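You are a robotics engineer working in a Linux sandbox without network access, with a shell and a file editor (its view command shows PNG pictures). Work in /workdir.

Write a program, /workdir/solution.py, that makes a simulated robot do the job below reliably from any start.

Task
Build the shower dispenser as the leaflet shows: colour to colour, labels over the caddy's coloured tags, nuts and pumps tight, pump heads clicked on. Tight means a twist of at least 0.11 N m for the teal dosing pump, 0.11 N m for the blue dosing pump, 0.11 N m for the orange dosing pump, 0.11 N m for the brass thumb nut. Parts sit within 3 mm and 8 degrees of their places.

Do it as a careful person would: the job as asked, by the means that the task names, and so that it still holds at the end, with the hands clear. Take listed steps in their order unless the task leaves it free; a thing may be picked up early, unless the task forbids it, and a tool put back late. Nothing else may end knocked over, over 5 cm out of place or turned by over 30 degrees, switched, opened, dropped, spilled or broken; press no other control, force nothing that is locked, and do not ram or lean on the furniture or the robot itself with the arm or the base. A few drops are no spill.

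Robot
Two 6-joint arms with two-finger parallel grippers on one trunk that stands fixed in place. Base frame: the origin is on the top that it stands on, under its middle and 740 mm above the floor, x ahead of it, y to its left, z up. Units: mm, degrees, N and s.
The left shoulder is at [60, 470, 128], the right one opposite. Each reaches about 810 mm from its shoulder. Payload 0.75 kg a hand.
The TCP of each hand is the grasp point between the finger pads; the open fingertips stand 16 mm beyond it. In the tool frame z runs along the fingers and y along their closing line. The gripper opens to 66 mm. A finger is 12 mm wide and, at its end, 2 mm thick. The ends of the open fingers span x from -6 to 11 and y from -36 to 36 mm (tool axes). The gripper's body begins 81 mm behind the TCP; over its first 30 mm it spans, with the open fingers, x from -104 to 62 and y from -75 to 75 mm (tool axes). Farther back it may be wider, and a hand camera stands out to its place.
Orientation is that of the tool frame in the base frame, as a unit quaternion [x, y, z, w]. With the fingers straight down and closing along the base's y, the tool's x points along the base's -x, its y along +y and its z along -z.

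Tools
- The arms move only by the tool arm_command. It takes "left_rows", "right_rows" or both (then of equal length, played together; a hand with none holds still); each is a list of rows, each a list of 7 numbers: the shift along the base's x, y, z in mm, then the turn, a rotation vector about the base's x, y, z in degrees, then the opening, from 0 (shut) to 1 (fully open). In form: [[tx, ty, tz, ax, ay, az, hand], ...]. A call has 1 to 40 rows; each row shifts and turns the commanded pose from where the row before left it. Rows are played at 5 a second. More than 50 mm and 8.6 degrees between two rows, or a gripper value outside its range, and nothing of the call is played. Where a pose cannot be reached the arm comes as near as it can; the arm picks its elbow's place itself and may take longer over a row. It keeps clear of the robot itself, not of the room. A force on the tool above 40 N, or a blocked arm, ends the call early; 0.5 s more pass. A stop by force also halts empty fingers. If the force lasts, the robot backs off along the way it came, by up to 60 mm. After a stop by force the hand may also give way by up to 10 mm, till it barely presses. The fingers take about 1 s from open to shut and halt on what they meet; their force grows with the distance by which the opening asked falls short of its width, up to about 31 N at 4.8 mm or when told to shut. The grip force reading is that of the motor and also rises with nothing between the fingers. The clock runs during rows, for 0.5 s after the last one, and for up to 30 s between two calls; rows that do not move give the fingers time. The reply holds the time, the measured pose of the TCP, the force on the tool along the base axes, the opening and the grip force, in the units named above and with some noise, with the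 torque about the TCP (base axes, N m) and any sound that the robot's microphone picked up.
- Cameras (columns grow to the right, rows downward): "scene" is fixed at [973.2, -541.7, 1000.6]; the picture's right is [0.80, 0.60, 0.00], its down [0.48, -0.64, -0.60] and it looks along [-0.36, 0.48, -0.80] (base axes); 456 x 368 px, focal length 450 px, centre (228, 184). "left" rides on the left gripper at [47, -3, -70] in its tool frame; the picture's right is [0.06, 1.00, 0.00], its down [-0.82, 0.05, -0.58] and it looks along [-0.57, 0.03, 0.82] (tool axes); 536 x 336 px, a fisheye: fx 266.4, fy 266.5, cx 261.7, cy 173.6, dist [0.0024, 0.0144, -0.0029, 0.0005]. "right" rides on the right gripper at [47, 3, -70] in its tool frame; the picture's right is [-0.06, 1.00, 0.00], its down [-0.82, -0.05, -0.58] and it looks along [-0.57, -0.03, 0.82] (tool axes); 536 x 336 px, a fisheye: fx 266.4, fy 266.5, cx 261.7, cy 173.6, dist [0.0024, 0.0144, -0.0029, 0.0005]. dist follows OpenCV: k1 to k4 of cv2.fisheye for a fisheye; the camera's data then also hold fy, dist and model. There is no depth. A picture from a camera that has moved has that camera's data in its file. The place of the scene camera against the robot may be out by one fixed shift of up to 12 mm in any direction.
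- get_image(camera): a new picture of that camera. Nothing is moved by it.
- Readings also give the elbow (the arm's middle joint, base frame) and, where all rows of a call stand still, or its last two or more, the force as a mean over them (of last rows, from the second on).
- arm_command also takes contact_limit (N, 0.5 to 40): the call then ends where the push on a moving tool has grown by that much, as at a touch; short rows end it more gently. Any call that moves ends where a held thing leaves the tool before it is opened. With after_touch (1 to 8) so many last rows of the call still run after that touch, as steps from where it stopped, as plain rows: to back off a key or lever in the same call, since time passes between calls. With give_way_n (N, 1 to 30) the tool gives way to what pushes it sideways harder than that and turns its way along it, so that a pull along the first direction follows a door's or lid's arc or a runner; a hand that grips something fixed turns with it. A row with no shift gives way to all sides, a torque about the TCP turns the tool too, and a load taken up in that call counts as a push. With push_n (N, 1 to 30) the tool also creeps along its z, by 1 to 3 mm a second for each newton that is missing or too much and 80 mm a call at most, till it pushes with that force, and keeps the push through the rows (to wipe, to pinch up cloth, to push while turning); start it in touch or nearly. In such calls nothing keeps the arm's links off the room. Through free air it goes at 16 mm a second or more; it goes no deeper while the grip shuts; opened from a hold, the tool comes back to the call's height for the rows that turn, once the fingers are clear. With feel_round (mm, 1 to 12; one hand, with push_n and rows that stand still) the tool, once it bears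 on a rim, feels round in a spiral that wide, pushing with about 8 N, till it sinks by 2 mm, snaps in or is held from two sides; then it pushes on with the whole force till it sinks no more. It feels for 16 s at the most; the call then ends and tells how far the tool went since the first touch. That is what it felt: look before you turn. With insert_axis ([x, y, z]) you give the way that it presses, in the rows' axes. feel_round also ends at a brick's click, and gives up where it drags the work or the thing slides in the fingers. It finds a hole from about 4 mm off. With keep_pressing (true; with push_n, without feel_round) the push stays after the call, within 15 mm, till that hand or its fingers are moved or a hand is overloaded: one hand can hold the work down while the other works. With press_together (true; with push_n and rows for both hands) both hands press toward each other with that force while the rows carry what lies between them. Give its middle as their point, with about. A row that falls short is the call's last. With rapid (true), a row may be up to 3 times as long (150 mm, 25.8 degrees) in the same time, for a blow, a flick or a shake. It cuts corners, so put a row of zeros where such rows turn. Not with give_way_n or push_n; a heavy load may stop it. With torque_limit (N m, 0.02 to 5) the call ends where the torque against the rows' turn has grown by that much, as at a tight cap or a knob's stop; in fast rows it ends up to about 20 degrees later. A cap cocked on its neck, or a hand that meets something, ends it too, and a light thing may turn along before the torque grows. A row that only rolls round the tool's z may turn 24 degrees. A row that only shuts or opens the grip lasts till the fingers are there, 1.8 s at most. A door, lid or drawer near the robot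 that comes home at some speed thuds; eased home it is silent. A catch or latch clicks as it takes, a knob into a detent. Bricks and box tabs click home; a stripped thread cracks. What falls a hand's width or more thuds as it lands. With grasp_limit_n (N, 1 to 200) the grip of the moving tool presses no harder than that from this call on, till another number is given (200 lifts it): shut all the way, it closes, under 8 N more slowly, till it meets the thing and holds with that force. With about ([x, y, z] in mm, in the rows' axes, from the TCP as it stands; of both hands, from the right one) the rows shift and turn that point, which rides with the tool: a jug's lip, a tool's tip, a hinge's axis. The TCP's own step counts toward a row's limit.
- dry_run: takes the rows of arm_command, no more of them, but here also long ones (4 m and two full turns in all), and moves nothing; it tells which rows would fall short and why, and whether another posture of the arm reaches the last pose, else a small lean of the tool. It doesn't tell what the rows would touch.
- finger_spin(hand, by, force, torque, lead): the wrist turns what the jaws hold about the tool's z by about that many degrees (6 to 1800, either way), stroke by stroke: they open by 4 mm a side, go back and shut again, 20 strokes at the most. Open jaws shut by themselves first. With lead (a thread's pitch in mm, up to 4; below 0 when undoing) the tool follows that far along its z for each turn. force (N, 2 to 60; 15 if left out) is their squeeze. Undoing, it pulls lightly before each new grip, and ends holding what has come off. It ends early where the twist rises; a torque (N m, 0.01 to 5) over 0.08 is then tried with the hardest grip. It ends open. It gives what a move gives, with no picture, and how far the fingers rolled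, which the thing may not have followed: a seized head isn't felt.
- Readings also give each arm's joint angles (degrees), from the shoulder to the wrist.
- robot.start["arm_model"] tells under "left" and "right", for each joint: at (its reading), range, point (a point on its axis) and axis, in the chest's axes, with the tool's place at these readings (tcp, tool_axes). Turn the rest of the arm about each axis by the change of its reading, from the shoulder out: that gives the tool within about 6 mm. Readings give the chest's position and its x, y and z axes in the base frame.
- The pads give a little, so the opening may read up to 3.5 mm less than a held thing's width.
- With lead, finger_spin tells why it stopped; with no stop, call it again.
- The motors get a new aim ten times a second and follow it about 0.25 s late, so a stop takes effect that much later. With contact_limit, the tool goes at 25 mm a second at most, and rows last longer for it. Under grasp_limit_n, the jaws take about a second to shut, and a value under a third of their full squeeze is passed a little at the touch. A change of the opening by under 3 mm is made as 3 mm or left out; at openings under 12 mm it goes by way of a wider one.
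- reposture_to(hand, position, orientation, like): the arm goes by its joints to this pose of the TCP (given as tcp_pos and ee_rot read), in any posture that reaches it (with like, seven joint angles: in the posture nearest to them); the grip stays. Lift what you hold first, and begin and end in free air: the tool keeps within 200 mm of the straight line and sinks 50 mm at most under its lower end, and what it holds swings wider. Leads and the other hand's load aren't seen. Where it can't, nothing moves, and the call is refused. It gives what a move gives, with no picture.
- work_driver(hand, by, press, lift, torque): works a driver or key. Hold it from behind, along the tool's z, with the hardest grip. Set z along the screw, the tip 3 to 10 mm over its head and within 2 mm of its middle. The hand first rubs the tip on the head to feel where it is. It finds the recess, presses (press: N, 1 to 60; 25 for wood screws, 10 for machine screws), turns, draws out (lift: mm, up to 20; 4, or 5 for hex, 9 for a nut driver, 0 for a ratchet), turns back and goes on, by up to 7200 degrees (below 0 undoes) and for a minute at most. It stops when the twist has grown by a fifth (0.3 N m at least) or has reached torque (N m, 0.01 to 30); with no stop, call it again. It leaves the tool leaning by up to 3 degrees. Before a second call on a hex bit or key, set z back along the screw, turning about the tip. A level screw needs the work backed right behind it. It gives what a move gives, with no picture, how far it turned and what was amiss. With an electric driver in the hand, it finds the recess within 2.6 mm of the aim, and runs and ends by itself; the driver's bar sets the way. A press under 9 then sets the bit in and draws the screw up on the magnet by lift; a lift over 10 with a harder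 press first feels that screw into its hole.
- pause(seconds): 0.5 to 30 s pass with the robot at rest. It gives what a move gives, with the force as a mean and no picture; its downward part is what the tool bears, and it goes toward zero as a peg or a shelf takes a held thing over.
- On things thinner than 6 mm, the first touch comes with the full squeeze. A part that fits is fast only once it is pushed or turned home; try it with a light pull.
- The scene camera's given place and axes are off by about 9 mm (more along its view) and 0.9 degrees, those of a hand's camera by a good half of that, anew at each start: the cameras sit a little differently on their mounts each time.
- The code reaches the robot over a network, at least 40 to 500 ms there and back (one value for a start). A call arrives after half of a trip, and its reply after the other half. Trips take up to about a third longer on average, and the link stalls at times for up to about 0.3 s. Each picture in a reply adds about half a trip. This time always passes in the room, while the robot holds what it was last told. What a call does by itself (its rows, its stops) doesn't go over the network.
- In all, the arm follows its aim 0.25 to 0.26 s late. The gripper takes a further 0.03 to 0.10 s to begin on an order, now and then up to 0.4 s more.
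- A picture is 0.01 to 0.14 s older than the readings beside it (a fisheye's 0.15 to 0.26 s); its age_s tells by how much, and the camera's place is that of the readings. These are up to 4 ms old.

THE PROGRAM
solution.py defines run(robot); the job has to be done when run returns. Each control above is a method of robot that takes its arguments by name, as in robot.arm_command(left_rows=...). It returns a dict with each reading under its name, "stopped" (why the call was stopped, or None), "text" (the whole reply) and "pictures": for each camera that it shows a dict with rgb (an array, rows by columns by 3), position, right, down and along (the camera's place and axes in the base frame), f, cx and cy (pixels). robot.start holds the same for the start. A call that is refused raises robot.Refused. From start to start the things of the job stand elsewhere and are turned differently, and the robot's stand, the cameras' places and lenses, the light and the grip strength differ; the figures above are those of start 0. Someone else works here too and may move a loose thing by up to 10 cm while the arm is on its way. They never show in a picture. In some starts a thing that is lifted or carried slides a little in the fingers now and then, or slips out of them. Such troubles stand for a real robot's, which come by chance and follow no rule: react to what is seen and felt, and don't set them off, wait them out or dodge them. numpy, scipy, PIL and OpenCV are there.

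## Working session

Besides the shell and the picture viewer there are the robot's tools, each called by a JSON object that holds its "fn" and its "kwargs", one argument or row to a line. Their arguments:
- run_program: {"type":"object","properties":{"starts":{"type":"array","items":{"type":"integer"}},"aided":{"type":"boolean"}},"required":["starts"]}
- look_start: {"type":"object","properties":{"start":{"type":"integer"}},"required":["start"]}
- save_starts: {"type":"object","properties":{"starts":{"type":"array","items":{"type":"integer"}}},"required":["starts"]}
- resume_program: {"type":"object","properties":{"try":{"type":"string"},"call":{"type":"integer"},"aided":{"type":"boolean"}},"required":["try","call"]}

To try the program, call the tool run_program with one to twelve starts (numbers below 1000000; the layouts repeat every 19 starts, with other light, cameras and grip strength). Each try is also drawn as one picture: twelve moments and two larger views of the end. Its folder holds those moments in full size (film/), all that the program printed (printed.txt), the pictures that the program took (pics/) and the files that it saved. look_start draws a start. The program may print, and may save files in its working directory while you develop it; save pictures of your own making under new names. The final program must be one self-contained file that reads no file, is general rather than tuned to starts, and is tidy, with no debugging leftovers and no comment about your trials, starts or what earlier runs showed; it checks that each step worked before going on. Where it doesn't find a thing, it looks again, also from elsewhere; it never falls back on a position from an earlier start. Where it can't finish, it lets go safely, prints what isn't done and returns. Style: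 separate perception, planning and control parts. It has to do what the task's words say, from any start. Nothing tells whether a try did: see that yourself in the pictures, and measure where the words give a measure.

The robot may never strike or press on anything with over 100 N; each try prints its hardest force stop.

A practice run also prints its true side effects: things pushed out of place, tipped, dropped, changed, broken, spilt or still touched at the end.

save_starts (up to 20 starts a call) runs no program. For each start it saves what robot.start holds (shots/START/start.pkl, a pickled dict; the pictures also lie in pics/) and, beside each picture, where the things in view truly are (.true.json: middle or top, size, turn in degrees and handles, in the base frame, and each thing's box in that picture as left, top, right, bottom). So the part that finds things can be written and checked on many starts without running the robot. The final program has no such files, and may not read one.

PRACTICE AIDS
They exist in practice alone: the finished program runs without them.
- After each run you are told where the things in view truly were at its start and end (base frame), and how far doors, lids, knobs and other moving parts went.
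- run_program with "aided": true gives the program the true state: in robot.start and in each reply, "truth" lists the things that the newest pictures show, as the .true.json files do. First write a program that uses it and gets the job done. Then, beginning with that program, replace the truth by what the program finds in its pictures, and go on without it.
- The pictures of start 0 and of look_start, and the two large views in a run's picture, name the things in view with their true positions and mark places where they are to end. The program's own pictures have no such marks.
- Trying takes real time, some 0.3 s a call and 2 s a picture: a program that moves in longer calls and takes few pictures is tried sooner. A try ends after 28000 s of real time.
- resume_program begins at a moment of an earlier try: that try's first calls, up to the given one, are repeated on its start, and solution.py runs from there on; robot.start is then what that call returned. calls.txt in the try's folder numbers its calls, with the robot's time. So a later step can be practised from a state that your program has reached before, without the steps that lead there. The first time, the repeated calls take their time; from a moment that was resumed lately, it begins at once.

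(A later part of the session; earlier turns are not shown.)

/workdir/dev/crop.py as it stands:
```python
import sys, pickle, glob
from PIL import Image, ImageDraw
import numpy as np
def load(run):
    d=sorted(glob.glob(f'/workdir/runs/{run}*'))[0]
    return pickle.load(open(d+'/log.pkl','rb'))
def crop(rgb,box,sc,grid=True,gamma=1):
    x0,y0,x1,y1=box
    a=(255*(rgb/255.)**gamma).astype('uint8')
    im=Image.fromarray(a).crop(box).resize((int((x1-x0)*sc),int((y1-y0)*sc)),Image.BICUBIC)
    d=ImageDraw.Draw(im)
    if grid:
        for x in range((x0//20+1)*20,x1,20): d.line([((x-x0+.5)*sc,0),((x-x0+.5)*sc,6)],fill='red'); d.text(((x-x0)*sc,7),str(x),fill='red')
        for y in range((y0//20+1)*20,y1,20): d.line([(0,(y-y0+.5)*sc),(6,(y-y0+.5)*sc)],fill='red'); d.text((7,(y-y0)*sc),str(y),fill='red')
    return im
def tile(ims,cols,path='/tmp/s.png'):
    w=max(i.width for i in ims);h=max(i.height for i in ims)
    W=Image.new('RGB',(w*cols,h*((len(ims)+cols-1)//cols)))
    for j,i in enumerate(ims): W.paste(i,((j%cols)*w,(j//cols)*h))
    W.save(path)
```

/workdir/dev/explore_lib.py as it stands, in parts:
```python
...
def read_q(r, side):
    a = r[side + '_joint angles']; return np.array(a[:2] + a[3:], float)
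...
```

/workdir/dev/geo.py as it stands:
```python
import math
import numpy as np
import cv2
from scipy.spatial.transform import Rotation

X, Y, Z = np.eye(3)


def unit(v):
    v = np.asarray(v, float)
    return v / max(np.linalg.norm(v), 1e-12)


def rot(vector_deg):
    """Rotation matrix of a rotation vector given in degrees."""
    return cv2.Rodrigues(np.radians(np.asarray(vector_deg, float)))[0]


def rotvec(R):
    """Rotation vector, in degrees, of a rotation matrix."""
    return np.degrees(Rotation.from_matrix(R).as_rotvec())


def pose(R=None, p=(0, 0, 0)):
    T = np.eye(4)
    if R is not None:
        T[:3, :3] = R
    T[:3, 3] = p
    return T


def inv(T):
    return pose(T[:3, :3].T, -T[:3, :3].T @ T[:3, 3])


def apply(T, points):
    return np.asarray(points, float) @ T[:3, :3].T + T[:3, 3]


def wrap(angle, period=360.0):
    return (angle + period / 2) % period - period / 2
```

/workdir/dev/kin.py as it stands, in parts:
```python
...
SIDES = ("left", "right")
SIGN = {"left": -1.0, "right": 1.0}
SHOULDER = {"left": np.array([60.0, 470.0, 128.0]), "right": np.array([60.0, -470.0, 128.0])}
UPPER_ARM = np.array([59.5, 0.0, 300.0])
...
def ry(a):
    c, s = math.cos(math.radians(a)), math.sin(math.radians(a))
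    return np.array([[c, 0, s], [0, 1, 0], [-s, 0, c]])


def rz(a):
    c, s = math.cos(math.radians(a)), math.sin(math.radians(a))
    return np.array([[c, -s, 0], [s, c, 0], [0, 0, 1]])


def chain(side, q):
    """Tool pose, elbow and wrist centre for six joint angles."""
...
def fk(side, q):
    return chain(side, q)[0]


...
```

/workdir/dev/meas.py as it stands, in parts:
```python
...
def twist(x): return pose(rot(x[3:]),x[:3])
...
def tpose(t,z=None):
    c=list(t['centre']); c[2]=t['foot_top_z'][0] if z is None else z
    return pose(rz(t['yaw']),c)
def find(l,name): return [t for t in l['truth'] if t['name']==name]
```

```bash
cd /workdir/dev; cat shapes0.py cam0.py meas.py
```

```text
from geo import *


def circle(radius, centre=(0, 0), sides=32):
    a = np.arange(sides) * 2 * np.pi / sides
    return np.c_[np.cos(a), np.sin(a)] * radius + centre


def rectangle(width, depth, corner=0.0, centre=(0, 0)):
    half = np.array([width, depth]) / 2 - corner
    steps = np.linspace(0, np.pi / 2, 5) if corner else [0.0]
    return np.array([half * sign + corner * np.array([math.cos(a + k * np.pi / 2), math.sin(a + k * np.pi / 2)])
                     for k, sign in enumerate([(1, 1), (-1, 1), (-1, -1), (1, -1)]) for a in steps]) + centre


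class Shape:
    """A rigid thing as convex solids (which hide what is behind them) and sample points on its edges."""

    def __init__(self, spacing=4.0):
        self.spacing = spacing
        self.solids, self.rows, self.paints = [], [], []

    def edge(self, a, b, first, second, paint, sharp, count=None):
        """An edge between two faces; unless it is sharp, it shows only as an outline."""
        a, b = np.asarray(a, float), np.asarray(b, float)
        n = count or max(1, int(round(np.linalg.norm(b - a) / self.spacing)))
        for s in (np.arange(n) + 0.5) / n:
            self.rows.append(np.r_[a + s * (b - a), unit(b - a), first, second, sharp])
            self.paints.append(paint)

    def loft(self, sections, paint, foot=0.5, top=0.5, skip=()):
        """A convex solid through (outline, height) sections; foot and top say how clearly its rims show."""
        rings = [np.c_[outline, np.full(len(outline), z)] for outline, z in sections]
        n = len(rings[0])
        bands = [[unit(np.cross(lo[(i + 1) % n] - lo[i], hi[i] - lo[i])) for i in range(n)]
                 for lo, hi in zip(rings, rings[1:])]
        planes = [np.r_[-Z, -rings[0][0, 2]], np.r_[Z, rings[-1][0, 2]]]
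        for band, lo in zip(bands, rings):
            planes += [np.r_[band[i], band[i] @ lo[i]] for i in range(0, n, 2 if n > 20 else 1)]
        corners = np.vstack(rings)
        self.solids.append((np.array(planes), corners.mean(0), np.linalg.norm(corners - corners.mean(0), axis=1).max()))
        if paint is None:
            return self
        faces = [[-Z] * n] + bands + [[Z] * n]
        for k, ring in enumerate(rings):
            sharp = foot if k == 0 else top if k == len(rings) - 1 else 0.0
            for i in range(n):
                if sharp is not None and i not in skip:
                    self.edge(ring[i], ring[(i + 1) % n], faces[k][i], faces[k + 1][i], paint, sharp)
                if k and not (i in skip or (i - 1) % n in skip):
                    self.edge(rings[k - 1][i], ring[i], faces[k][i - 1], faces[k][i], paint, 0.0)
        return self

    def prism(self, outline, z0, z1, paint, **options):
        return self.loft([(outline, z0), (outline, z1)], paint, **options)

    def lathe(self, profile, paint, centre=(0, 0), **options):
        return self.loft([(circle(r, centre), z) for r, z in profile], paint, **options)

    def line(self, outline, z, paint, inward=False):
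        """A closed edge drawn on an upward face, with the paint inside it (or outside, for a hole)."""
        ring = np.c_[outline, np.full(len(outline), z)]
        for a, b in zip(ring, np.roll(ring, -1, 0)):
            out = unit(np.cross(b - a, Z)) * (-1 if inward else 1)
            self.edge(a, b, Z, out, paint, 1.0)
        return self

    def done(self):
        rows = np.array(self.rows).reshape(-1, 13)
        self.points, self.tangents, self.first, self.second = (rows[:, k:k + 3] for k in (0, 3, 6, 9))
        self.sharp, self.paints = rows[:, 12], np.array(self.paints)
        return self

    def hides(self, eye, points, shrink=0.4):
        """Which of the points cannot be seen from the eye (both in this shape's frame)."""
        hidden = np.zeros(len(points), bool)
        rays = points - eye
        lengths = (rays ** 2).sum(1)
        for planes, centre, radius in self.solids:
            along = np.clip(rays @ (centre - eye) / lengths, 0, 1)
            near = np.flatnonzero(((eye + along[:, None] * rays - centre) ** 2).sum(1) < radius ** 2)
            if len(near):
                gap = planes[:, 3] - shrink - planes[:, :3] @ eye
                rate = rays[near] @ planes[:, :3].T
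                cut = gap / np.where(np.abs(rate) < 1e-9, 1e-9, rate)
                enter = np.where(rate < 0, cut, 0).max(1)
                hidden[near] |= enter < np.where(rate >= 0, cut, 1).min(1).clip(max=1)
        return hidden
from shapes0 import *


class View:
    """One picture with its lens."""

    def __init__(self, picture):
        self.rgb = np.asarray(picture["rgb"], np.float32)
        self.height, self.width = self.rgb.shape[:2]
        self.focal = np.array([picture["f"], picture.get("fy", picture["f"])], float)
        self.centre = np.array([picture["cx"], picture["cy"]], float) - 0.5
        self.dist = np.asarray(picture["dist"], float) if picture.get("model") == "fisheye" else None
        axes = np.array([picture["right"], picture["down"], picture["along"]], float).T
        self.given = pose(Rotation.from_matrix(axes).as_matrix(), picture["position"])
        self.usable = np.ones((self.height, self.width), bool)

    def bend(self, angle):
        k, a = self.dist, angle ** 2
        return angle * (1 + a * (k[0] + a * (k[1] + a * (k[2] + a * k[3]))))

    def project(self, points):
        """Pixels of points given in the camera's frame."""
        points = np.asarray(points, float)
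        if self.dist is None:
            return points[..., :2] / np.maximum(points[..., 2:], 1e-3) * self.focal + self.centre
        off = np.maximum(np.hypot(points[..., :1], points[..., 1:2]), 1e-9)
        return points[..., :2] / off * self.bend(np.arctan2(off, points[..., 2:])) * self.focal + self.centre

    def rays(self, pixels):
        """Unit rays, in the camera's frame, through pixels."""
        m = (np.asarray(pixels, float) - self.centre) / self.focal
        off = np.maximum(np.linalg.norm(m, axis=-1, keepdims=True), 1e-9)
        angle = np.arctan(off) if self.dist is None else off
        if self.dist is not None:
            for _ in range(5):
                angle = angle * off / self.bend(angle)
        return np.concatenate([m / off * np.sin(angle), np.cos(angle)], -1)

    def sees(self, pixels):
        u, v = np.round(pixels[..., 0]).astype(int), np.round(pixels[..., 1]).astype(int)
        inside = (u >= 2) & (v >= 2) & (u < self.width - 2) & (v < self.height - 2)
        return inside & self.usable[v.clip(0, self.height - 1), u.clip(0, self.width - 1)]


def sample(image, pixels):
    """Bilinear samples of an image at an array of pixels (rows x columns x 2)."""
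    pixels = np.asarray(pixels, np.float32)
    return cv2.remap(image, pixels[..., 0], pixels[..., 1], cv2.INTER_LINEAR, borderMode=cv2.BORDER_REPLICATE)


def visible_edges(view, shape, T, others=()):
    """Index, pixel and outward pixel normal of the edge samples that show when the shape is at T (camera frame)."""
    eye = inv(T)[:3, 3]
    to_eye = eye - shape.points
    a, b = (shape.first * to_eye).sum(1) > 0, (shape.second * to_eye).sum(1) > 0
    index = np.flatnonzero((a != b) | (a & b & (shape.sharp > 0)))
    points = apply(T, shape.points[index])
    keep = view.sees(view.project(points)) & (points[:, 2] > 0)
    index, points = index[keep], points[keep]
    keep = ~shape.hides(eye, shape.points[index])
    for other, T_other in others:
        back = inv(T_other)
        keep &= ~other.hides(back[:3, 3], apply(back, points))
    index, points = index[keep], points[keep]
    pixels = view.project(points)
    along = view.project(points + 0.1 * shape.tangents[index] @ T[:3, :3].T) - pixels
    normals = np.c_[along[:, 1], -along[:, 0]] / np.maximum(np.linalg.norm(along, axis=1, keepdims=True), 1e-9)
    outline = (a != b)[index]
    out = np.where(outline[:, None], shape.first[index] + shape.second[index], shape.second[index])
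    step = view.project(points + 0.1 * out @ T[:3, :3].T) - pixels
    normals *= np.where((step * normals).sum(1) < 0, -1, 1)[:, None]
    return index, pixels, normals, outline
from cam0 import *
from kin import *
from crop import load, crop, tile
from PIL import Image, ImageDraw
from scipy.optimize import least_squares
np.set_printoptions(precision=2,suppress=True,linewidth=200)
def finger_mask(views):
    g=np.array([cv2.GaussianBlur(v.rgb.max(2),(0,0),1) for v in views])
    m=(np.percentile(g,80,axis=0)<135).astype('uint8')
    m=cv2.morphologyEx(m,cv2.MORPH_OPEN,np.ones((5,5)))
    return cv2.dilate(m,np.ones((9,9)))==0
def profiles(view,pix,nor,R):
    s=np.arange(-R-1,R+1.01,0.5); tan=np.c_[-nor[:,1],nor[:,0]]
    c=sum(sample(view.rgb,pix[:,None]+s[None,:,None]*nor[:,None]+k*tan[:,None]) for k in (-1,0,1))/3
    g=np.linalg.norm(c[:,4:]-c[:,:-4],axis=2)+np.linalg.norm(c[:,3:-1]-c[:,1:-3],axis=2)
    return s[2:-2],g
def nearest(view,pix,nor,R,sig):
    s,g=profiles(view,pix,nor,R)
    pk=np.zeros_like(g,bool); pk[:,1:-1]=(g[:,1:-1]>g[:,:-2])&(g[:,1:-1]>=g[:,2:])
    sc=np.where(pk,np.minimum(g,150)*np.exp(-s**2/2/sig**2),0); k=sc.argmax(1).clip(1,len(s)-2); i=np.arange(len(k))
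    d=0.5*(g[i,k-1]-g[i,k+1])/np.minimum(g[i,k-1]-2*g[i,k]+g[i,k+1],-1e-6)
    return s[k]+0.5*d.clip(-1,1), np.where(sc[i,k]>0,np.clip((g[i,k]-12)/50,0,1),0)
def twist(x): return pose(rot(x[3:]),x[:3])
def overlay(view,items,box=None,sc=3,gamma=.7):
    box=box or (0,0,view.width,view.height)
    im=crop(view.rgb,box,sc,False,gamma); d=ImageDraw.Draw(im)
    for k,(sh,T) in enumerate(items):
        idx,pix,nor,ol=visible_edges(view,sh,T,[o for j,o in enumerate(items) if j!=k])
        for p,o in zip((pix-box[:2]+.5)*sc,ol): d.ellipse([p[0]-1,p[1]-1,p[0]+.5,p[1]+.5],fill='red' if o else 'cyan')
    return im
def around(view,sh,T,m=15):
    p=view.project(apply(T,sh.points)); lo=np.maximum(p.min(0)-m,0); hi=np.minimum(p.max(0)+m,[view.width,view.height])
    return (int(lo[0]),int(lo[1]),int(hi[0]),int(hi[1]))
def coarse(view,sh,T,span=7):
    g=cv2.GaussianBlur(view.rgb.mean(2),(0,0),2); gx=cv2.Sobel(g,cv2.CV_32F,1,0)/8; gy=cv2.Sobel(g,cv2.CV_32F,0,1)/8
    G=np.dstack([gx,gy])*view.usable[...,None]
    idx,pix,nor,ol=visible_edges(view,sh,T); P=apply(T,sh.points[idx]); best=(-1,None)
    r=np.arange(-span,span+.1,.5)
    for scl in (.96,1,1.04):
      for c in np.arange(-6,6.1,1.5):
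        Ts=[pose(rot((a,b,c)),(0,0,0)) for a in r for b in r]
        Q=P+(scl-1)*P.mean(0)
        uv=view.project(np.einsum('kij,nj->kni',np.array([t[:3,:3] for t in Ts]),Q))
        s=np.minimum(np.abs((sample(G,uv)*nor).sum(2)),12).mean(1); k=s.argmax()
        if s[k]>best[0]: best=(s[k],Ts[k]@pose(None,(scl-1)*P.mean(0))@T)
    return best[1]
def refine(view,sh,T,sched=(5,4,3,2,1.5,1.5,1),others=()):
    for sig in sched:
        idx,pix,nor,ol=visible_edges(view,sh,T,others); off,w=nearest(view,pix,nor,int(2*sig+2),sig); P=apply(T,sh.points[idx]); c=P.mean(0)
        f=lambda x:np.r_[w*(((view.project(apply(twist(x),P-c)+c)-pix)*nor).sum(1)-off),x*.05]
        x=least_squares(f,np.zeros(6),loss='cauchy',f_scale=sig/2.5).x; T=pose(None,c)@twist(x)@pose(None,-c)@T
    r=f(x)[:-6]
    return T,np.mean((np.abs(r)<.7)&(w>.3))
def bundle(make,dims,views,Ts,free,sched=(2,1.5,1,1),prior=.3):
    dims=dict(dims); Ts=list(Ts)
    for sig in sched:
        sh=make(**dims); D=[]
        for k in free:
            s2=make(**{**dims,k:dims[k]+1e-4}); D.append((s2.points-sh.points)/1e-4)
        D=np.array(D); n=len(free); H=np.eye(n)*prior; b=np.zeros(n); back=[]; R=[]
        for v,T in zip(views,Ts):
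            idx,pix,nor,ol=visible_edges(v,sh,T); off,w=nearest(v,pix,nor,4,sig); P=apply(T,sh.points[idx]); c=P.mean(0)
            w=w/np.sqrt(1+(off/(sig/2))**2); R.append(off[w>.3])
            jac=lambda dP:((v.project(P+dP*1e-3)-pix)*nor).sum(1)/1e-3*w
            A=np.array([jac(apply(twist(e*1e-3),P-c)*1e3-(P-c)*1e3) for e in np.eye(6)]).T
            B=np.array([jac(d[idx]@T[:3,:3].T) for d in D]).T; r=off*w
            Ai=np.linalg.inv(A.T@A+np.eye(6)*.01); H+=B.T@B-B.T@A@Ai@A.T@B; b+=B.T@r-B.T@A@Ai@A.T@r; back.append((Ai,A,B,r,c))
        x=np.linalg.solve(H,b)
        for k,d in zip(free,x): dims[k]+=d
        for i,(Ai,A,B,r,c) in enumerate(back): Ts[i]=pose(None,c)@twist(Ai@A.T@(r-B@x))@pose(None,-c)@Ts[i]
    print({k:round(float(v),2) for k,v in dims.items()},np.concatenate(R).std(),np.sqrt(np.diag(np.linalg.inv(H))))
    return dims,Ts
def tpose(t,z=None):
    c=list(t['centre']); c[2]=t['foot_top_z'][0] if z is None else z
    return pose(rz(t['yaw']),c)
def find(l,name): return [t for t in l['truth'] if t['name']==name]
```

```bash
cd /workdir/dev; cat m1.py m2.py crop.py sheet.py truthlib.py build.py e2.py; cat ../start0/pics/000_scene.json; ls ../shots/0 ../shots/0/pics; cat ../shots/0/pics/*scene*.true.json | head -c 3500
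```

```text
from meas import *
import pickle
def caddy(th=4,pitch=66,outer=58,wall=3,h=22,px=115,pr=7,ph=110,sr=4,W=80,sy=0):
    s=Shape(5); s.prism(rectangle(266,W),0,th,'plate',foot=None)
    for k in (-1,0,1):
        for a,(w,d,cx,cy) in enumerate([(outer,wall,0,(outer-wall)/2),(outer,wall,0,-(outer-wall)/2),(wall,outer,(outer-wall)/2,0),(wall,outer,-(outer-wall)/2,0)]):
            s.prism(rectangle(w,d,0,(cx+k*pitch,cy+sy)),th,h,None)
        for size,sg in ((outer,1),(outer-2*wall,-1)):
            o=rectangle(size,size,0,(k*pitch,sy))
            for a,b in zip(o,np.roll(o,-1,0)):
                n=unit(np.cross(np.r_[b-a,0],Z))*sg
                s.edge(np.r_[a,h],np.r_[b,h],Z,n,'black',0,12); s.edge(np.r_[a,th],np.r_[b,th],n,-Z,'black',0,12)
    for k in (-1,1):
        s.lathe([(pr,th),(pr,ph)],'steel',(k*px,0),foot=None); s.lathe([(sr,ph),(sr,128)],'steel',(k*px,0),foot=None)
    return s.done()
if __name__=='__main__':
    L=load('005'); ids=list(range(1,15))+list(range(33,47))
    V={i:View(L[i]['pic']) for i in range(1,65)}
    M={'left':finger_mask([V[i] for i in range(1,23)]),'right':finger_mask([V[i] for i in range(33,65)])}
    for i in V: V[i].usable=M[L[i]['cam']]
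    Tc=tpose(find(L[0],'dispenser caddy')[0]); sh=caddy(); Ts=[]
    for i in ids:
        T=coarse(V[i],sh,inv(V[i].given)@Tc); T,q=refine(V[i],sh,T); Ts.append(T); print(i,round(q,2),end='; ')
    dims=dict(th=4,pitch=66,outer=58,wall=3,h=22,px=115,pr=7,ph=110,sr=4,W=80,sy=0)
    for _ in range(3): dims,Ts=bundle(caddy,dims,[V[i] for i in ids],Ts,[k for k in dims if k!='th'])
    sh=caddy(**dims)
    for i,T in zip(ids,Ts):
        C=Tc@inv(T); E=C@inv(V[i].given); tcp=np.array(L[i]['read'][L[i]['cam']+'_tcp_pos'])
        print(i,L[i]['cam'],apply(E,tcp)-tcp,rotvec(E[:3,:3]),'tool',rotvec(E[:3,:3])@Rotation.from_quat(L[i]['read'][L[i]['cam']+'_ee_rot']).as_matrix(),L[i]['read'][L[i]['cam']+'_joint angles'])
    pickle.dump((ids,Ts,dims),open('/tmp/caddyfit.pkl','wb'))
    tile([overlay(V[i],[(sh,Ts[ids.index(i)])],around(V[i],sh,Ts[ids.index(i)]),2.6) for i in (2,8,44,38)],2)
from meas import *
import pickle
from explore_lib import read_T
L=load('005')
obs=[]
for i in range(23,33):
    h=L[i]['cam']; obs.append((View(L[i]['pic']),(8,h),L[i]['read'][h+'_gripper_width']))
mounts={h:[] for h in SIDES}
for s in range(19):
    st=pickle.load(open(f'/workdir/shots/{s}/start.pkl','rb'))
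    for h in SIDES:
        v=View(st['pictures'][h]); obs.append((v,(s,h),st[h+'_gripper_width'])); mounts[h].append(inv(read_T(st,h))@v.given)
NOM={}
for h in SIDES:
    m=np.array(mounts[h]); NOM[h]=pose(Rotation.from_matrix(m[:,:3,:3]).mean().as_matrix(),m[:,:3,3].mean(0)); print(h,NOM[h].round(4).tolist(),m[:,:3,3].std(0),rotvec(NOM[h][:3,:3]))
keys=sorted({o[1] for o in obs})
def segs(p):
    # far outer tip, far inner tip, near inner tip, near inner back, far outer back
    P1=np.array([p[0],p[1],p[2]]);P2=np.array([p[0],p[3],p[2]]);P3=np.array([p[4],p[3],p[5]]);P4=np.array([p[6],p[7],-35]);P5=np.array([p[8],p[9],-25])
    return [(P1,P5,np.linspace(.06,.95,16),1),(P2,P3,np.linspace(.2,.8,6),1),(P3,P4,np.linspace(.06,.95,16),1)]
def pts(p,w):
    P=[];Tn=[]
    for sg in (1,-1):
        for a,b,s,_ in segs(p):
            q=a+s[:,None]*(b-a); q[:,1]+=w/2; q[:,1]*=sg; P.append(q); t=unit(b-a)*[1,sg,1]; Tn.append(np.tile(t,(len(s),1)))
    return np.vstack(P),np.vstack(Tn)
p=np.array([-6,2,16,0,6,16,16,1.5,-14,24.])
p=np.array([5.3,1.58,14,-0.12,-4.6,14,-22.4,4.85,13.2,18.24])
E={k:np.zeros(6) for k in keys}
def geom(o,p,e):
    v,k,w=o; M=inv(NOM[k[1]]@twist(e)); P,Tn=pts(p,w); u=v.project(apply(M,P)); t=v.project(apply(M,P+.1*Tn))-u; t/=np.linalg.norm(t,axis=1,keepdims=True)
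    n=np.c_[t[:,1],-t[:,0]]*np.r_[[1]*16,[-1]*22,[-1]*16,[1]*22][:,None]
    return u,n
def meas(o,u,n,R):
    v=o[0]; s=np.arange(-R,R+.01,.5); g=cv2.GaussianBlur(v.rgb.mean(2),(0,0),.7)
    c=sample(g,u[:,None]+s[None,:,None]*n[:,None]); d=c[:,2:]-c[:,:-2]; sc=d/(c[:,:-2]+30)**.3; k=sc.argmax(1).clip(1,d.shape[1]-2); i=np.arange(len(k))
    for _ in range(2): k=np.where(d[i,k+1]>d[i,k],k+1,np.where(d[i,k-1]>d[i,k],k-1,k)).clip(1,d.shape[1]-2)
    off=s[1:-1][k]+.25*((d[i,k-1]-d[i,k+1])/np.minimum(d[i,k-1]-2*d[i,k]+d[i,k+1],-1e-6)).clip(-2,2)
    return off,np.clip((d[i,k]-4)/15,0,1)*v.sees(u)
G=np.stack(np.meshgrid(np.arange(-12,12.1,1),np.arange(-12,12.1,1),np.arange(-21,21.1,1.5),indexing='ij'),-1).reshape(-1,3)
for o in obs:
    v,k,w=o; u,n=geom(o,p,np.zeros(6)); P=apply(inv(NOM[k[1]]),pts(p,w)[0]); g=cv2.GaussianBlur(np.log(v.rgb.mean(2)+20),(0,0),3)
    D=np.dstack([cv2.Sobel(g,cv2.CV_32F,1,0),cv2.Sobel(g,cv2.CV_32F,0,1)]); uv=v.project(P[None]-G[:,None])
    sc=((sample(D,uv)*n).sum(2).clip(-1,1)*v.sees(uv)).mean(1); E[k]=np.r_[G[sc.argmax()],0,0,0]
for R in (7,5,3,3,3):
    M=[]
    for o in obs:
        u,n=geom(o,p,E[o[1]]); off,w=meas(o,u,n,R); M.append((u+off[:,None]*n,n,w))
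    def res(x):
        out=[]
        for o,(t,n,w) in zip(obs,M):
            j=keys.index(o[1]); u,_=geom(o,x[:10],x[10+6*j:16+6*j]); r=((u-t)*n).sum(1)*w/.3; sc=R/3; out.append(np.sign(r)*sc*np.sqrt(np.log1p((r/sc)**2)))
        e=x[10:].reshape(-1,6)
        return np.r_[np.concatenate(out),(e/[3,3,3,.3,.3,.3]).ravel()]
    from scipy.sparse import lil_matrix
    S=lil_matrix((len(obs)*76+6*len(keys),10+6*len(keys)))
    for i,o in enumerate(obs): j=keys.index(o[1]); S[76*i:76*i+76,:10]=1; S[76*i:76*i+76,10+6*j:16+6*j]=1
    for j in range(6*len(keys)): S[len(obs)*76+j,10+j]=1
    x=np.r_[p,np.concatenate([E[k] for k in keys])]
    from scipy.optimize._numdiff import approx_derivative
    for it in range(5):
        J=approx_derivative(res,x,method='2-point',abs_step=1e-4,sparsity=S).toarray(); r=res(x); H=J.T@J+np.eye(len(x))*.05
        if R>8: H[:10,:10]+=np.eye(10)*1e5
        x=x-np.linalg.solve(H,J.T@r)
    p=x[:10]; E={k:x[10+6*j:16+6*j] for j,k in enumerate(keys)}; print(R,p,np.std(res(x))*.3)
e=np.array([E[k] for k in keys]); print(e.std(0),e.mean(0)); print(np.sqrt(np.diag(np.linalg.inv(H)))[:22])
for k in keys: print(k,E[k],round(np.linalg.norm(E[k][:3]),1),round(np.linalg.norm(E[k][3:]),2))
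pickle.dump((NOM,p,E),open('/tmp/fing.pkl','wb'))
import sys, pickle, glob
from PIL import Image, ImageDraw
import numpy as np
def load(run):
    d=sorted(glob.glob(f'/workdir/runs/{run}*'))[0]
    return pickle.load(open(d+'/log.pkl','rb'))
def crop(rgb,box,sc,grid=True,gamma=1):
    x0,y0,x1,y1=box
    a=(255*(rgb/255.)**gamma).astype('uint8')
    im=Image.fromarray(a).crop(box).resize((int((x1-x0)*sc),int((y1-y0)*sc)),Image.BICUBIC)
    d=ImageDraw.Draw(im)
    if grid:
        for x in range((x0//20+1)*20,x1,20): d.line([((x-x0+.5)*sc,0),((x-x0+.5)*sc,6)],fill='red'); d.text(((x-x0)*sc,7),str(x),fill='red')
        for y in range((y0//20+1)*20,y1,20): d.line([(0,(y-y0+.5)*sc),(6,(y-y0+.5)*sc)],fill='red'); d.text((7,(y-y0)*sc),str(y),fill='red')
    return im
def tile(ims,cols,path='/tmp/s.png'):
    w=max(i.width for i in ims);h=max(i.height for i in ims)
    W=Image.new('RGB',(w*cols,h*((len(ims)+cols-1)//cols)))
    for j,i in enumerate(ims): W.paste(i,((j%cols)*w,(j//cols)*h))
    W.save(path)
import sys, pickle
from PIL import Image, ImageDraw
run=sys.argv[1]; ids=eval(sys.argv[2]); sc=float(sys.argv[3]) if len(sys.argv)>3 else 1; cols=int(sys.argv[4]) if len(sys.argv)>4 else 3
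import glob
d=glob.glob(f'/workdir/runs/{run}*')[0]
log=pickle.load(open(d+'/log.pkl','rb')); ids=[i for i in ids if i<len(log)]
w,h=int(536*sc),int(336*sc)
W=Image.new('RGB',(w*cols,h*((len(ids)+cols-1)//cols)))
for j,i in enumerate(ids):
    im=Image.fromarray(log[i]['pic']['rgb']); im=im.resize((int(im.width*sc),int(im.height*sc)),Image.BICUBIC); ImageDraw.Draw(im).text((5,5),f"{i} {log[i]['tag']}",fill='red'); W.paste(im,((j%cols)*w,(j//cols)*h))
W.save(sys.argv[5] if len(sys.argv)>5 else '/tmp/s.png')
import json, pickle
def start_truth(i):
    D={}
    for c in ('scene','left','right'):
        for x in json.load(open(f'/workdir/shots/{i}/pics/000_{c}.true.json'))['things']:
            D[(x['name'],tuple(x['centre']))]=x
    t=list(D.values()); names={x['name']:x for x in t}
    import numpy as np
    if 'pump parts tray' not in names:
        n=[x for x in t if 'nut' in x['name']]; c=np.mean([x['centre'] for x in n],0); y=np.radians(n[0]['yaw'])
        t.append(dict(name='pump parts tray',centre=[c[0]-75*np.sin(y),c[1]+75*np.cos(y),49],size=[240,270,97],yaw=n[0]['yaw'],tilt=0))
    if 'pump bottle tray' not in names:
        b=names['locking bar']; y=np.radians(b['yaw']-90)
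        t.append(dict(name='pump bottle tray',centre=[b['centre'][0]+70*np.cos(y),b['centre'][1]+70*np.sin(y),8],size=[240,280,16],yaw=b['yaw']-90,tilt=0))
    return t
import re, sys
out = []
for f in sys.argv[1:]:
    src = open('/workdir/dev/' + f).read()
    names = [g[:-3] for g in sys.argv[1:]]
    src = '\n'.join(l for l in src.split('\n') if not re.match(r'from (%s) import \*' % '|'.join(names), l))
    out.append(src.strip('\n'))
open('/workdir/solution.py', 'w').write('\n\n\n'.join(out) + '\n')
from explore_lib import *
CAMT = pose(np.array([[0,-0.817,-0.574],[1,0,0],[0,-0.574,0.819]]), (47,0,-70))
def hand_pts(T):
    P=[]
    for z,x0,x1,y in [(16,-6,11,37),(-10,-12,16,48),(-45,-18,25,65),(-81,-45,62,75),(-140,-45,62,75),(-200,-40,40,45),(-245,-40,40,45)]:
        for x in np.linspace(x0,x1,4):
            for yy in np.linspace(-y,y,7): P.append((x,yy,z))
    for z in (-81,-135):
        for x in (-104,-75):
            for y in (-25,0,25): P.append((x,y,z))
    P.append((60,0,-55))
    return apply(T,P)
def boxes(r):
    B=[]
    for t in r['truth']:
        if t['tilt']>10: B.append((pose(None,t['centre']),np.array([70,70,20])))
        else: B.append((pose(rz(t['yaw']),t['centre']),np.array(t['size'])/2))
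    return B
def clear(T,B,m):
    P=hand_pts(T)
    if P[:,2].min()<m: return False
    for Tb,h in B:
        if np.any(np.all(np.abs(apply(inv(Tb),P))<h+m,axis=1)): return False
    return True
def run(robot):
    g = Rig(robot); rng=np.random.default_rng(1)
    B=boxes(robot.start); st=robot.start
    def go(h,T):
        q0=g.q(h); q1=ik(h,T,q0,8)
        if q1 is None or abs(q1[3])>100 or q1[4]<15: return False
        if not all(clear(fk(h,q0+(q1-q0)*s),B,22 if s>0.15 else 5) for s in np.linspace(0.05,1,20)): return False
        g.joint(h,T); return True
    def views(h,name,n,dist,k=0):
        c=np.array(truth(st,name)[k]['centre']); done=0
        for _ in range(3000):
            R=tool((0,0,0),rng.uniform(-180,180),rng.uniform(0,50),rng.uniform(-180,180))
            C=R@CAMT
            d=rng.uniform(*dist); aim=unit(C[:3,2]-rng.uniform(0.1,0.35)*C[:3,1])
            R[:3,3]=c-aim*d-C[:3,3]
            if go(h,R):
                g.shot(h,name); done+=1
                if done==n: return
    try:
        L='left';R='right'
        g.line(R,tool((340,-100,300),0)); g.joint(R,tool((400,-400,250),0))
        g.shot('scene')
        views(L,'dispenser caddy',14,(170,300))
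        views(L,'pump parts tray',8,(200,330))
        views(L,'teal pump head',5,(110,160))
        views(L,'brass thumb nut',4,(110,160))
        views(L,'orange dosing pump',5,(110,170))
        g.line(L,pose(g.cmd[L][:3,:3],g.cmd[L][:3,3]+[0,0,120]))
        g.joint(L,tool((400,400,250),0))
        for o in (0.75,0.5,0.25,0,1):
            g.line(L,g.cmd[L],o,hold=3); g.shot(L,'open%g'%o)
            g.line(R,g.cmd[R],o,hold=3); g.shot(R,'open%g'%o)
        views(R,'dispenser caddy',14,(170,300))
        views(R,'locking bar',8,(150,280))
        views(R,'teal pump bottle',5,(140,200))
        views(R,'orange pump bottle',5,(140,200))
        g.line(R,pose(g.cmd[R][:3,:3],g.cmd[R][:3,3]+[0,0,60]))
        g.joint(R,tool((400,-400,250),0))
        c=truth(st,'dispenser caddy')[0]; Tc=pose(rz(c['yaw']),c['centre'][:2]+[0])
        p=apply(Tc,(66,60,16))
        g.joint(L,tool(p+[0,0,170],c['yaw']-90)); g.line(L,tool(p+[0,0,15],c['yaw']-90),0); g.shot(L,'push')
        for k in range(8):
            g.line(L,pose(g.cmd[L][:3,:3],g.cmd[L][:3,3]-6*Tc[:3,1])); g.say(L,'push')
        r=g.shot('scene'); print(truth(r,'dispenser caddy'))
        g.line(L,pose(g.cmd[L][:3,:3],g.cmd[L][:3,3]+20*Tc[:3,1]))
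        g.line(L,pose(g.cmd[L][:3,:3],g.cmd[L][:3,3]+[0,0,150]))
    finally:
        g.save()
{"position": [973.2, -541.7, 1000.6], "right": [0.8028, 0.5963, 0.0], "down": [0.4754, -0.64, -0.6036], "along": [-0.3599, 0.4845, -0.7973], "f": 449.8, "cx": 228.0, "cy": 184.0, "age_s": 0.069}../shots/0:
pics
start.pkl

../shots/0/pics:
000_left.json
000_left.png
000_left.true.json
000_right.json
000_right.png
000_right.true.json
000_scene.json
000_scene.png
000_scene.true.json
{"time_s": 0.0, "things": [{"name": "dispenser caddy", "centre": [489.0, 51.0, 64.0], "size": [266.0, 80.0, 128.0], "yaw": 79.0, "tilt": 0, "foot_top_z": [0.0, 128.0], "box": [166, 128, 257, 217]}, {"name": "teal pump bottle", "centre": [588.0, -236.0, 65.0], "size": [48.0, 48.0, 122.0], "yaw": 80.0, "tilt": 0, "foot_top_z": [4.0, 126.0], "box": [155, 247, 185, 289]}, {"name": "blue pump bottle", "centre": [507.0, -221.0, 65.0], "size": [48.0, 48.0, 122.0], "yaw": 80.0, "tilt": 0, "foot_top_z": [4.0, 126.0], "box": [133, 224, 163, 266]}, {"name": "orange pump bottle", "centre": [427.0, -206.0, 65.0], "size": [48.0, 48.0, 122.0], "yaw": 80.0, "tilt": 0, "foot_top_z": [4.0, 126.0], "box": [112, 203, 141, 244]}, {"name": "locking bar", "centre": [497.0, -341.0, 19.0], "size": [262.0, 44.0, 6.0], "yaw": 170.0, "tilt": 0, "foot_top_z": [16.0, 22.0], "box": [74, 245, 155, 335]}, {"name": "teal dosing pump", "centre": [459.0, 558.0, 15.0], "size": [32.0, 32.0, 125.0], "yaw": 58.0, "tilt": 88, "foot_top_z": [-9.0, 38.0], "box": [289, 66, 309, 89]}, {"name": "teal pump head", "centre": [508.0, 314.0, 13.0], "size": [23.0, 44.0, 18.0], "yaw": 92.0, "tilt": 0, "foot_top_z": [4.0, 22.0], "box": [264, 121, 277, 130]}, {"name": "blue dosing pump", "centre": [414.0, 271.0, 25.0], "size": [32.0, 32.0, 125.0], "yaw": 87.0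, "tilt": 86, "foot_top_z": [2.0, 48.0], "box": [218, 109, 257, 125]}, {"name": "blue pump head", "centre": [464.0, 378.0, 13.0], "size": [23.0, 44.0, 18.0], "yaw": -140.0, "tilt": 0, "foot_top_z": [4.0, 22.0], "box": [267, 102, 274, 115]}, {"name": "orange dosing pump", "centre": [324.0, 250.0, 15.0], "size": [32.0, 32.0, 125.0], "yaw": 55.0, "tilt": 88, "foot_top_z": [-4.0, 33.0], "box": [190, 108, 229, 120]}, {"name": "orange pump head", "centre": [513.0, 441.0, 13.0], "size": [23.0, 44.0, 18.0], "yaw": -89.0, "tilt": 0, "foot_top_z": [4.0, 22.0], "box": [288, 99, 301, 109]}, {"name": "brass thumb nut", "centre": [577.0, 342.0, 12.0], "size": [26.0, 26.0, 16.0], "yaw": 92.0, "tilt": 0, "foot_top_z": [4.0, 20.0], "box": [290, 126, 300, 136]}, {"name": "brass thumb nut", "centre": [574.0, 422.0, 12.0], "size": [26.0, 26.0, 16.0], "yaw": 92.0, "tilt": 0, "foot_top_z": [4.0, 20.0], "box": [303, 111, 312, 120]}, {"name": "pump parts tray", "centre": [501.0, 380.0, 49.0], "size": [240.0, 270.0, 97.0], "yaw": 92.0, "tilt": 0, "foot_top_z": [0.0, 97.0], "box": [224, 61, 336, 157]}, {"name": "dispenser leaflet", "centre": [180.0, 50.0, 133.0], "size": [420.0, 193.0, 265.0], "yaw": 92.0, "tilt": 0, "foot_top_z": [0.0, 265.0], "box": [35, 16, 199, 194]}, {"name": "pump bottle tray", "centre": [510.0, -273.0, 8.0], "size": [240.0, 280.0, 16.0], "yaw": 80.0, "tilt": 0, "foot_top_z": [0.0, 16.0], "box": [65, 208, 212, 347]}]}
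```

View /workdir/start0/pics/000_scene.png

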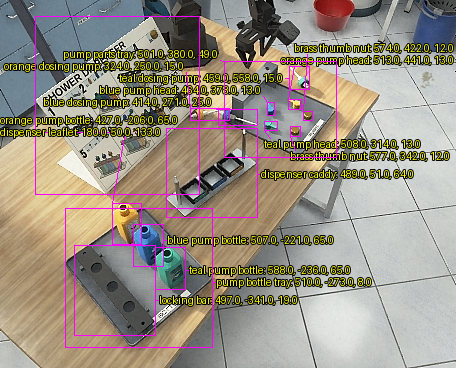

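```bash
cd /workdir/dev; python3 - <<'E'
from crop import *
L=load('005')
for i,l in enumerate(L): print(i,l['tag'][:12],end='; ')
L=load('004')
print()
for i,l in enumerate(L): print(i,l['tag'][:12],end='; ')
E
python3 sheet.py 005 "[15,17,19,21,48,52,55,58,61]" 0.8 3 /tmp/s.png
```

```text
0 ; 1 dispenser ca; 2 dispenser ca; 3 dispenser ca; 4 dispenser ca; 5 dispenser ca; 6 dispenser ca; 7 dispenser ca; 8 dispenser ca; 9 dispenser ca; 10 dispenser ca; 11 dispenser ca; 12 dispenser ca; 13 dispenser ca; 14 dispenser ca; 15 pump parts t; 16 pump parts t; 17 pump parts t; 18 pump parts t; 19 pump parts t; 20 pump parts t; 21 pump parts t; 22 pump parts t; 23 open0.75; 24 open0.75; 25 open0.5; 26 open0.5; 27 open0.25; 28 open0.25; 29 open0; 30 open0; 31 open1; 32 open1; 33 dispenser ca; 34 dispenser ca; 35 dispenser ca; 36 dispenser ca; 37 dispenser ca; 38 dispenser ca; 39 dispenser ca; 40 dispenser ca; 41 dispenser ca; 42 dispenser ca; 43 dispenser ca; 44 dispenser ca; 45 dispenser ca; 46 dispenser ca; 47 locking bar; 48 locking bar; 49 locking bar; 50 locking bar; 51 locking bar; 52 locking bar; 53 locking bar; 54 locking bar; 55 teal pump bo; 56 teal pump bo; 57 teal pump bo; 58 teal pump bo; 59 teal pump bo; 60 orange pump ; 61 orange pump ; 62 orange pump ; 63 orange pump ; 64 orange pump ; 65 push; 66 ; 
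0 pump; 1 pump; 2 pump; 3 heads; 4 heads; 5 heads; 6 heads; 7 heads; 8 caddy; 9 caddy; 10 caddy; 11 caddy; 12 caddy; 13 leaf; 14 leaf; 15 leaf; 16 leaf; 17 leaf; 18 leaf; 19 caddy; 20 park; 21 bar; 22 bar; 23 bar; 24 bar; 25 bottle; 26 bottle; 27 bottle; 28 caddy; 29 caddy; 30 caddy; 31 ; 
```

View /tmp/s.png

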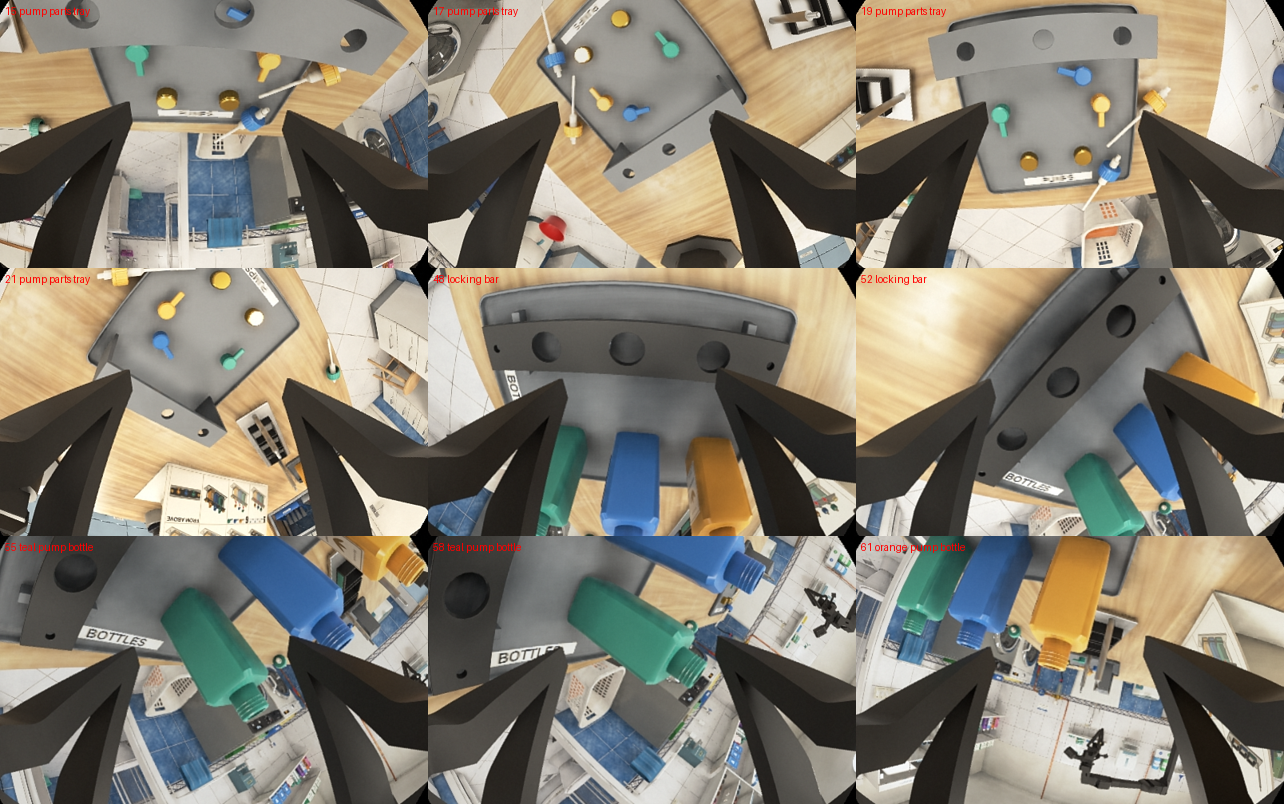

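```bash
cd /workdir/dev; ls /tmp/*.pkl; cat > m3.py <<'E'
from meas import *
import pickle
from explore_lib import read_q, read_T
L=load('005'); ids,Ts,dims=pickle.load(open('/tmp/caddyfit.pkl','rb')); NOM,p,E=pickle.load(open('/tmp/fing.pkl','rb'))
Tc0=tpose(find(L[0],'dispenser caddy')[0])
def axes(side,q):
    s=SIGN[side]; A=[];P=[]
    R=np.eye(3); A.append(s*Z);P.append(SHOULDER[side]); R=rz(s*q[0]); A.append(R[:,1]);P.append(SHOULDER[side]); R=R@ry(q[1]); e=SHOULDER[side]+R@UPPER_ARM
    A.append(R[:,1]);P.append(e); R=R@ry(q[2]); w=e+300*R[:,2]; A.append(s*R[:,2]);P.append(w); R=R@rz(s*q[3]); A.append(R[:,1]);P.append(w); R=R@ry(q[4]); A.append(s*R[:,2]);P.append(w)
    return np.array(A),np.array(P)
def grav(side,q):
    A,P=axes(side,q); T,e,w=chain(side,q)
    M=[((SHOULDER[side]+e)/2,.8,2),((e+w)/2,.75,3),(apply(T,(-10,0,-120)),.9,6)]
    t=np.zeros(6)
    for c,m,n in M:
        t[:n]+=(np.cross(c-P[:n],[0,0,-9.81*m])*A[:n]).sum(1)/1000
    return t
for h in SIDES:
    I=[k for k,i in enumerate(ids) if L[i]['cam']==h]
    Q=[read_q(L[ids[k]]['read'],h) for k in I]; Qp=[read_q(L[ids[k]-1]['read'],h) for k in I]; G=[grav(h,q) for q in Q]
    for name,pri in [('off',[3]*6+[1e-4]*6+[1e-4]*12),('off+sag',[3]*6+[2]*6+[1e-4]*12),('+signG',[3]*6+[2]*6+[1]*6+[1e-4]*6),('+dir',[3]*6+[2]*6+[1e-4]*6+[1]*6),('all',[3]*6+[2]*6+[1]*12)]:
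        def res(x):
            o=[]
            Tc=Tc0@twist([x[30],x[31],0,0,0,x[32]])
            for k,q,qp,g in zip(I,Q,Qp,G):
                C=fk(h,q+x[:6]+x[6:12]*g+x[12:18]*np.tanh(g/.05)+x[18:24]*np.tanh((q-qp)/2))@NOM[h]@twist(E[(8,h)]+x[24:30])
                D=inv(Tc)@C@Ts[k]; o.append(np.r_[apply(D,(0,0,30))-(0,0,30),rotvec(D[:3,:3])])
            return np.array(o)
        f=lambda x:np.r_[(res(x)/[1,1,1,.4,.4,.3]).ravel(),x/np.r_[pri,1,1,1,.2,.2,.2,.4,.4,.4]]
        x=least_squares(f,np.zeros(33),loss='soft_l1').x; r=res(x)
        print(h,name,'mad',np.median(np.abs(r),0)*1.48,'\n   ',x)
    print(r); print(np.array(G).std(0),np.array(G).mean(0))
print(E[(8,'left')],E[(8,'right')])
E
python3 m3.py
```

```text
/tmp/caddyfit.pkl
/tmp/fing.pkl
left off mad [0.55 0.53 0.73 0.34 0.75 0.21] 
    [-0.37  0.29 -0.2   0.35  0.57  5.38 -0.   -0.    0.    0.    0.    0.    0.    0.   -0.    0.    0.    0.    0.   -0.    0.   -0.   -0.    0.    0.38  1.58 -1.19  0.26 -0.03 -0.05  0.06  0.07 -0.06]
left off+sag mad [0.44 0.26 0.77 0.29 0.72 0.18] 
    [-0.4  -0.01 -3.02  0.44  0.67  5.4  -0.    0.03  0.7   0.48  0.37  1.81 -0.   -0.   -0.   -0.    0.    0.   -0.   -0.    0.   -0.   -0.    0.    0.35  1.16 -0.32  0.28 -0.06 -0.07  0.09  0.11 -0.05]
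left +signG mad [0.52 0.37 0.79 0.27 0.68 0.16] 
    [-0.4   0.02 -3.19  0.4   0.66  5.38 -0.    0.03  0.78  0.63  0.19  0.21 -0.    0.   -0.25 -0.09  0.1   0.36 -0.   -0.    0.    0.   -0.   -0.    0.29  1.25 -0.26  0.29 -0.05 -0.06  0.09  0.11 -0.08]
left +dir mad [0.42 0.4  0.73 0.28 0.72 0.16] 
    [-0.43 -0.03 -2.16  0.49  0.79  5.33  0.    0.04  0.45  0.58  0.18  1.29 -0.   -0.   -0.   -0.   -0.    0.   -0.02  0.01  0.06 -0.02 -0.03  0.08  0.35  1.12 -0.34  0.29 -0.06 -0.07  0.08  0.09 -0.12]
left all mad [0.48 0.35 0.71 0.26 0.73 0.18] 
    [-0.43 -0.05 -1.99  0.45  0.79  5.29  0.    0.05  0.44  0.75 -0.03  0.2  -0.   -0.01 -0.19 -0.12  0.06  0.4   0.    0.02  0.07  0.02 -0.03 -0.02  0.29  1.2  -0.26  0.28 -0.05 -0.06  0.08  0.09 -0.15]
[[ 0.41  0.38 -0.17 -0.21  0.17 -0.02]
 [ 0.13 -0.   -0.93 -0.06  0.61 -0.3 ]
 [ 0.41 -0.92 -0.23 -0.24  0.55 -0.03]
 [ 0.43  0.62  0.68 -0.11  0.31 -0.02]
 [-0.22 -0.05 -1.5   0.13  0.54 -0.05]
 [ 0.3  -0.    0.59  0.39 -0.34  0.02]
 [-0.45 -0.44 -0.11  0.02 -0.44  0.32]
 [ 0.23  0.18 -0.39 -0.22  0.55  0.11]
 [-0.35  0.2  -0.3  -0.3   0.93 -0.53]
 [-0.06 -0.33  1.79  1.05 -0.11 -0.13]
 [ 1.37 -0.13  0.31 -0.12  0.2   0.13]
 [-0.09  0.5   0.32 -0.05  0.07 -0.16]
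 [-0.    0.27  0.57 -0.14 -0.96  0.06]
 [-7.94  0.14 -7.28 -2.94 -0.83  0.56]]
[0.   0.58 0.08 0.16 0.06 0.03] [ 0.    7.85  3.87 -0.23  0.16  0.01]
right off mad [1.51 0.53 1.37 0.31 0.78 0.31] 
    [-1.34  0.11 -0.17  1.92  1.93  3.12 -0.    0.    0.    0.    0.    0.    0.    0.   -0.    0.    0.    0.    0.    0.   -0.   -0.   -0.   -0.    0.25  0.83 -2.09  0.08  0.06  0.05  0.01  0.04 -1.1 ]
right off+sag mad [1.3  0.59 1.43 0.2  0.69 0.28] 
    [-1.41 -0.62 -2.13  2.1   2.04  3.21  0.    0.07  0.51  0.8   0.15  0.92 -0.   -0.   -0.    0.    0.    0.   -0.    0.   -0.   -0.    0.   -0.    0.34  0.22 -0.64  0.12  0.1   0.07 -0.07  0.08 -1.19]
right +signG mad [1.19 0.55 1.51 0.23 0.66 0.35] 
    [-1.4  -0.58 -2.42  2.54  2.1   3.24 -0.    0.08  0.62  0.62 -0.04  0.22  0.   -0.06 -0.21  0.52  0.03  0.2  -0.    0.   -0.   -0.    0.   -0.    0.42  0.23 -0.55  0.12  0.1   0.06 -0.06  0.07 -1.21]
right +dir mad [1.29 0.63 1.62 0.14 0.66 0.26] 
    [-1.39 -0.56 -2.33  2.02  2.05  3.33 -0.    0.06  0.53  0.71  0.41  0.98  0.   -0.   -0.    0.    0.    0.   -0.02  0.07  0.01 -0.07 -0.01 -0.02  0.43  0.1  -0.74  0.12  0.14  0.08 -0.07  0.08 -1.27]
right all mad [1.5  0.54 1.5  0.15 0.68 0.29] 
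    [-1.38 -0.53 -2.59  2.35  2.1   3.34 -0.    0.07  0.64  0.59  0.09  0.19  0.   -0.06 -0.22  0.38  0.05  0.21 -0.02  0.06  0.   -0.07 -0.01 -0.04  0.48  0.13 -0.62  0.12  0.14  0.08 -0.06  0.07 -1.28]
[[-0.1  -0.55  0.41 -0.24  0.03  0.3 ]
 [-0.65  0.93  0.81 -0.21 -0.4   0.2 ]
 [ 8.39 -1.28 -1.22 -0.05  1.83 -0.43]
 [-0.32  0.01  1.92  0.06 -0.25  0.23]
 [ 3.9   0.58 -4.71 -0.2  -0.51 -0.18]
 [ 0.94  0.59 -1.39  0.01 -0.31 -0.07]
 [-0.39 -0.02 -0.06 -0.07  0.1   0.  ]
 [-0.56 -0.33  0.06  0.1  -0.59  0.01]
 [-1.55 -0.35  2.25 -0.07 -0.51  0.08]
 [-0.6   0.09  0.03  0.11 -0.51 -0.28]
 [ 1.22  0.14 -1.48  0.53  0.12 -0.03]
 [ 5.94  0.44 -0.81  0.54  2.95 -0.19]
 [-1.99  0.37  2.91 -0.18 -0.08  0.25]
 [-1.08 -0.3  -0.34  0.08 -0.82 -0.26]]
[0.   0.64 0.16 0.14 0.08 0.03] [ 0.    8.08  3.79 -0.21  0.14  0.01]
[-0.1  -3.55  8.41  0.06  0.31  0.07] [-0.03 -4.08  7.36  0.15 -0.57  0.96]
```

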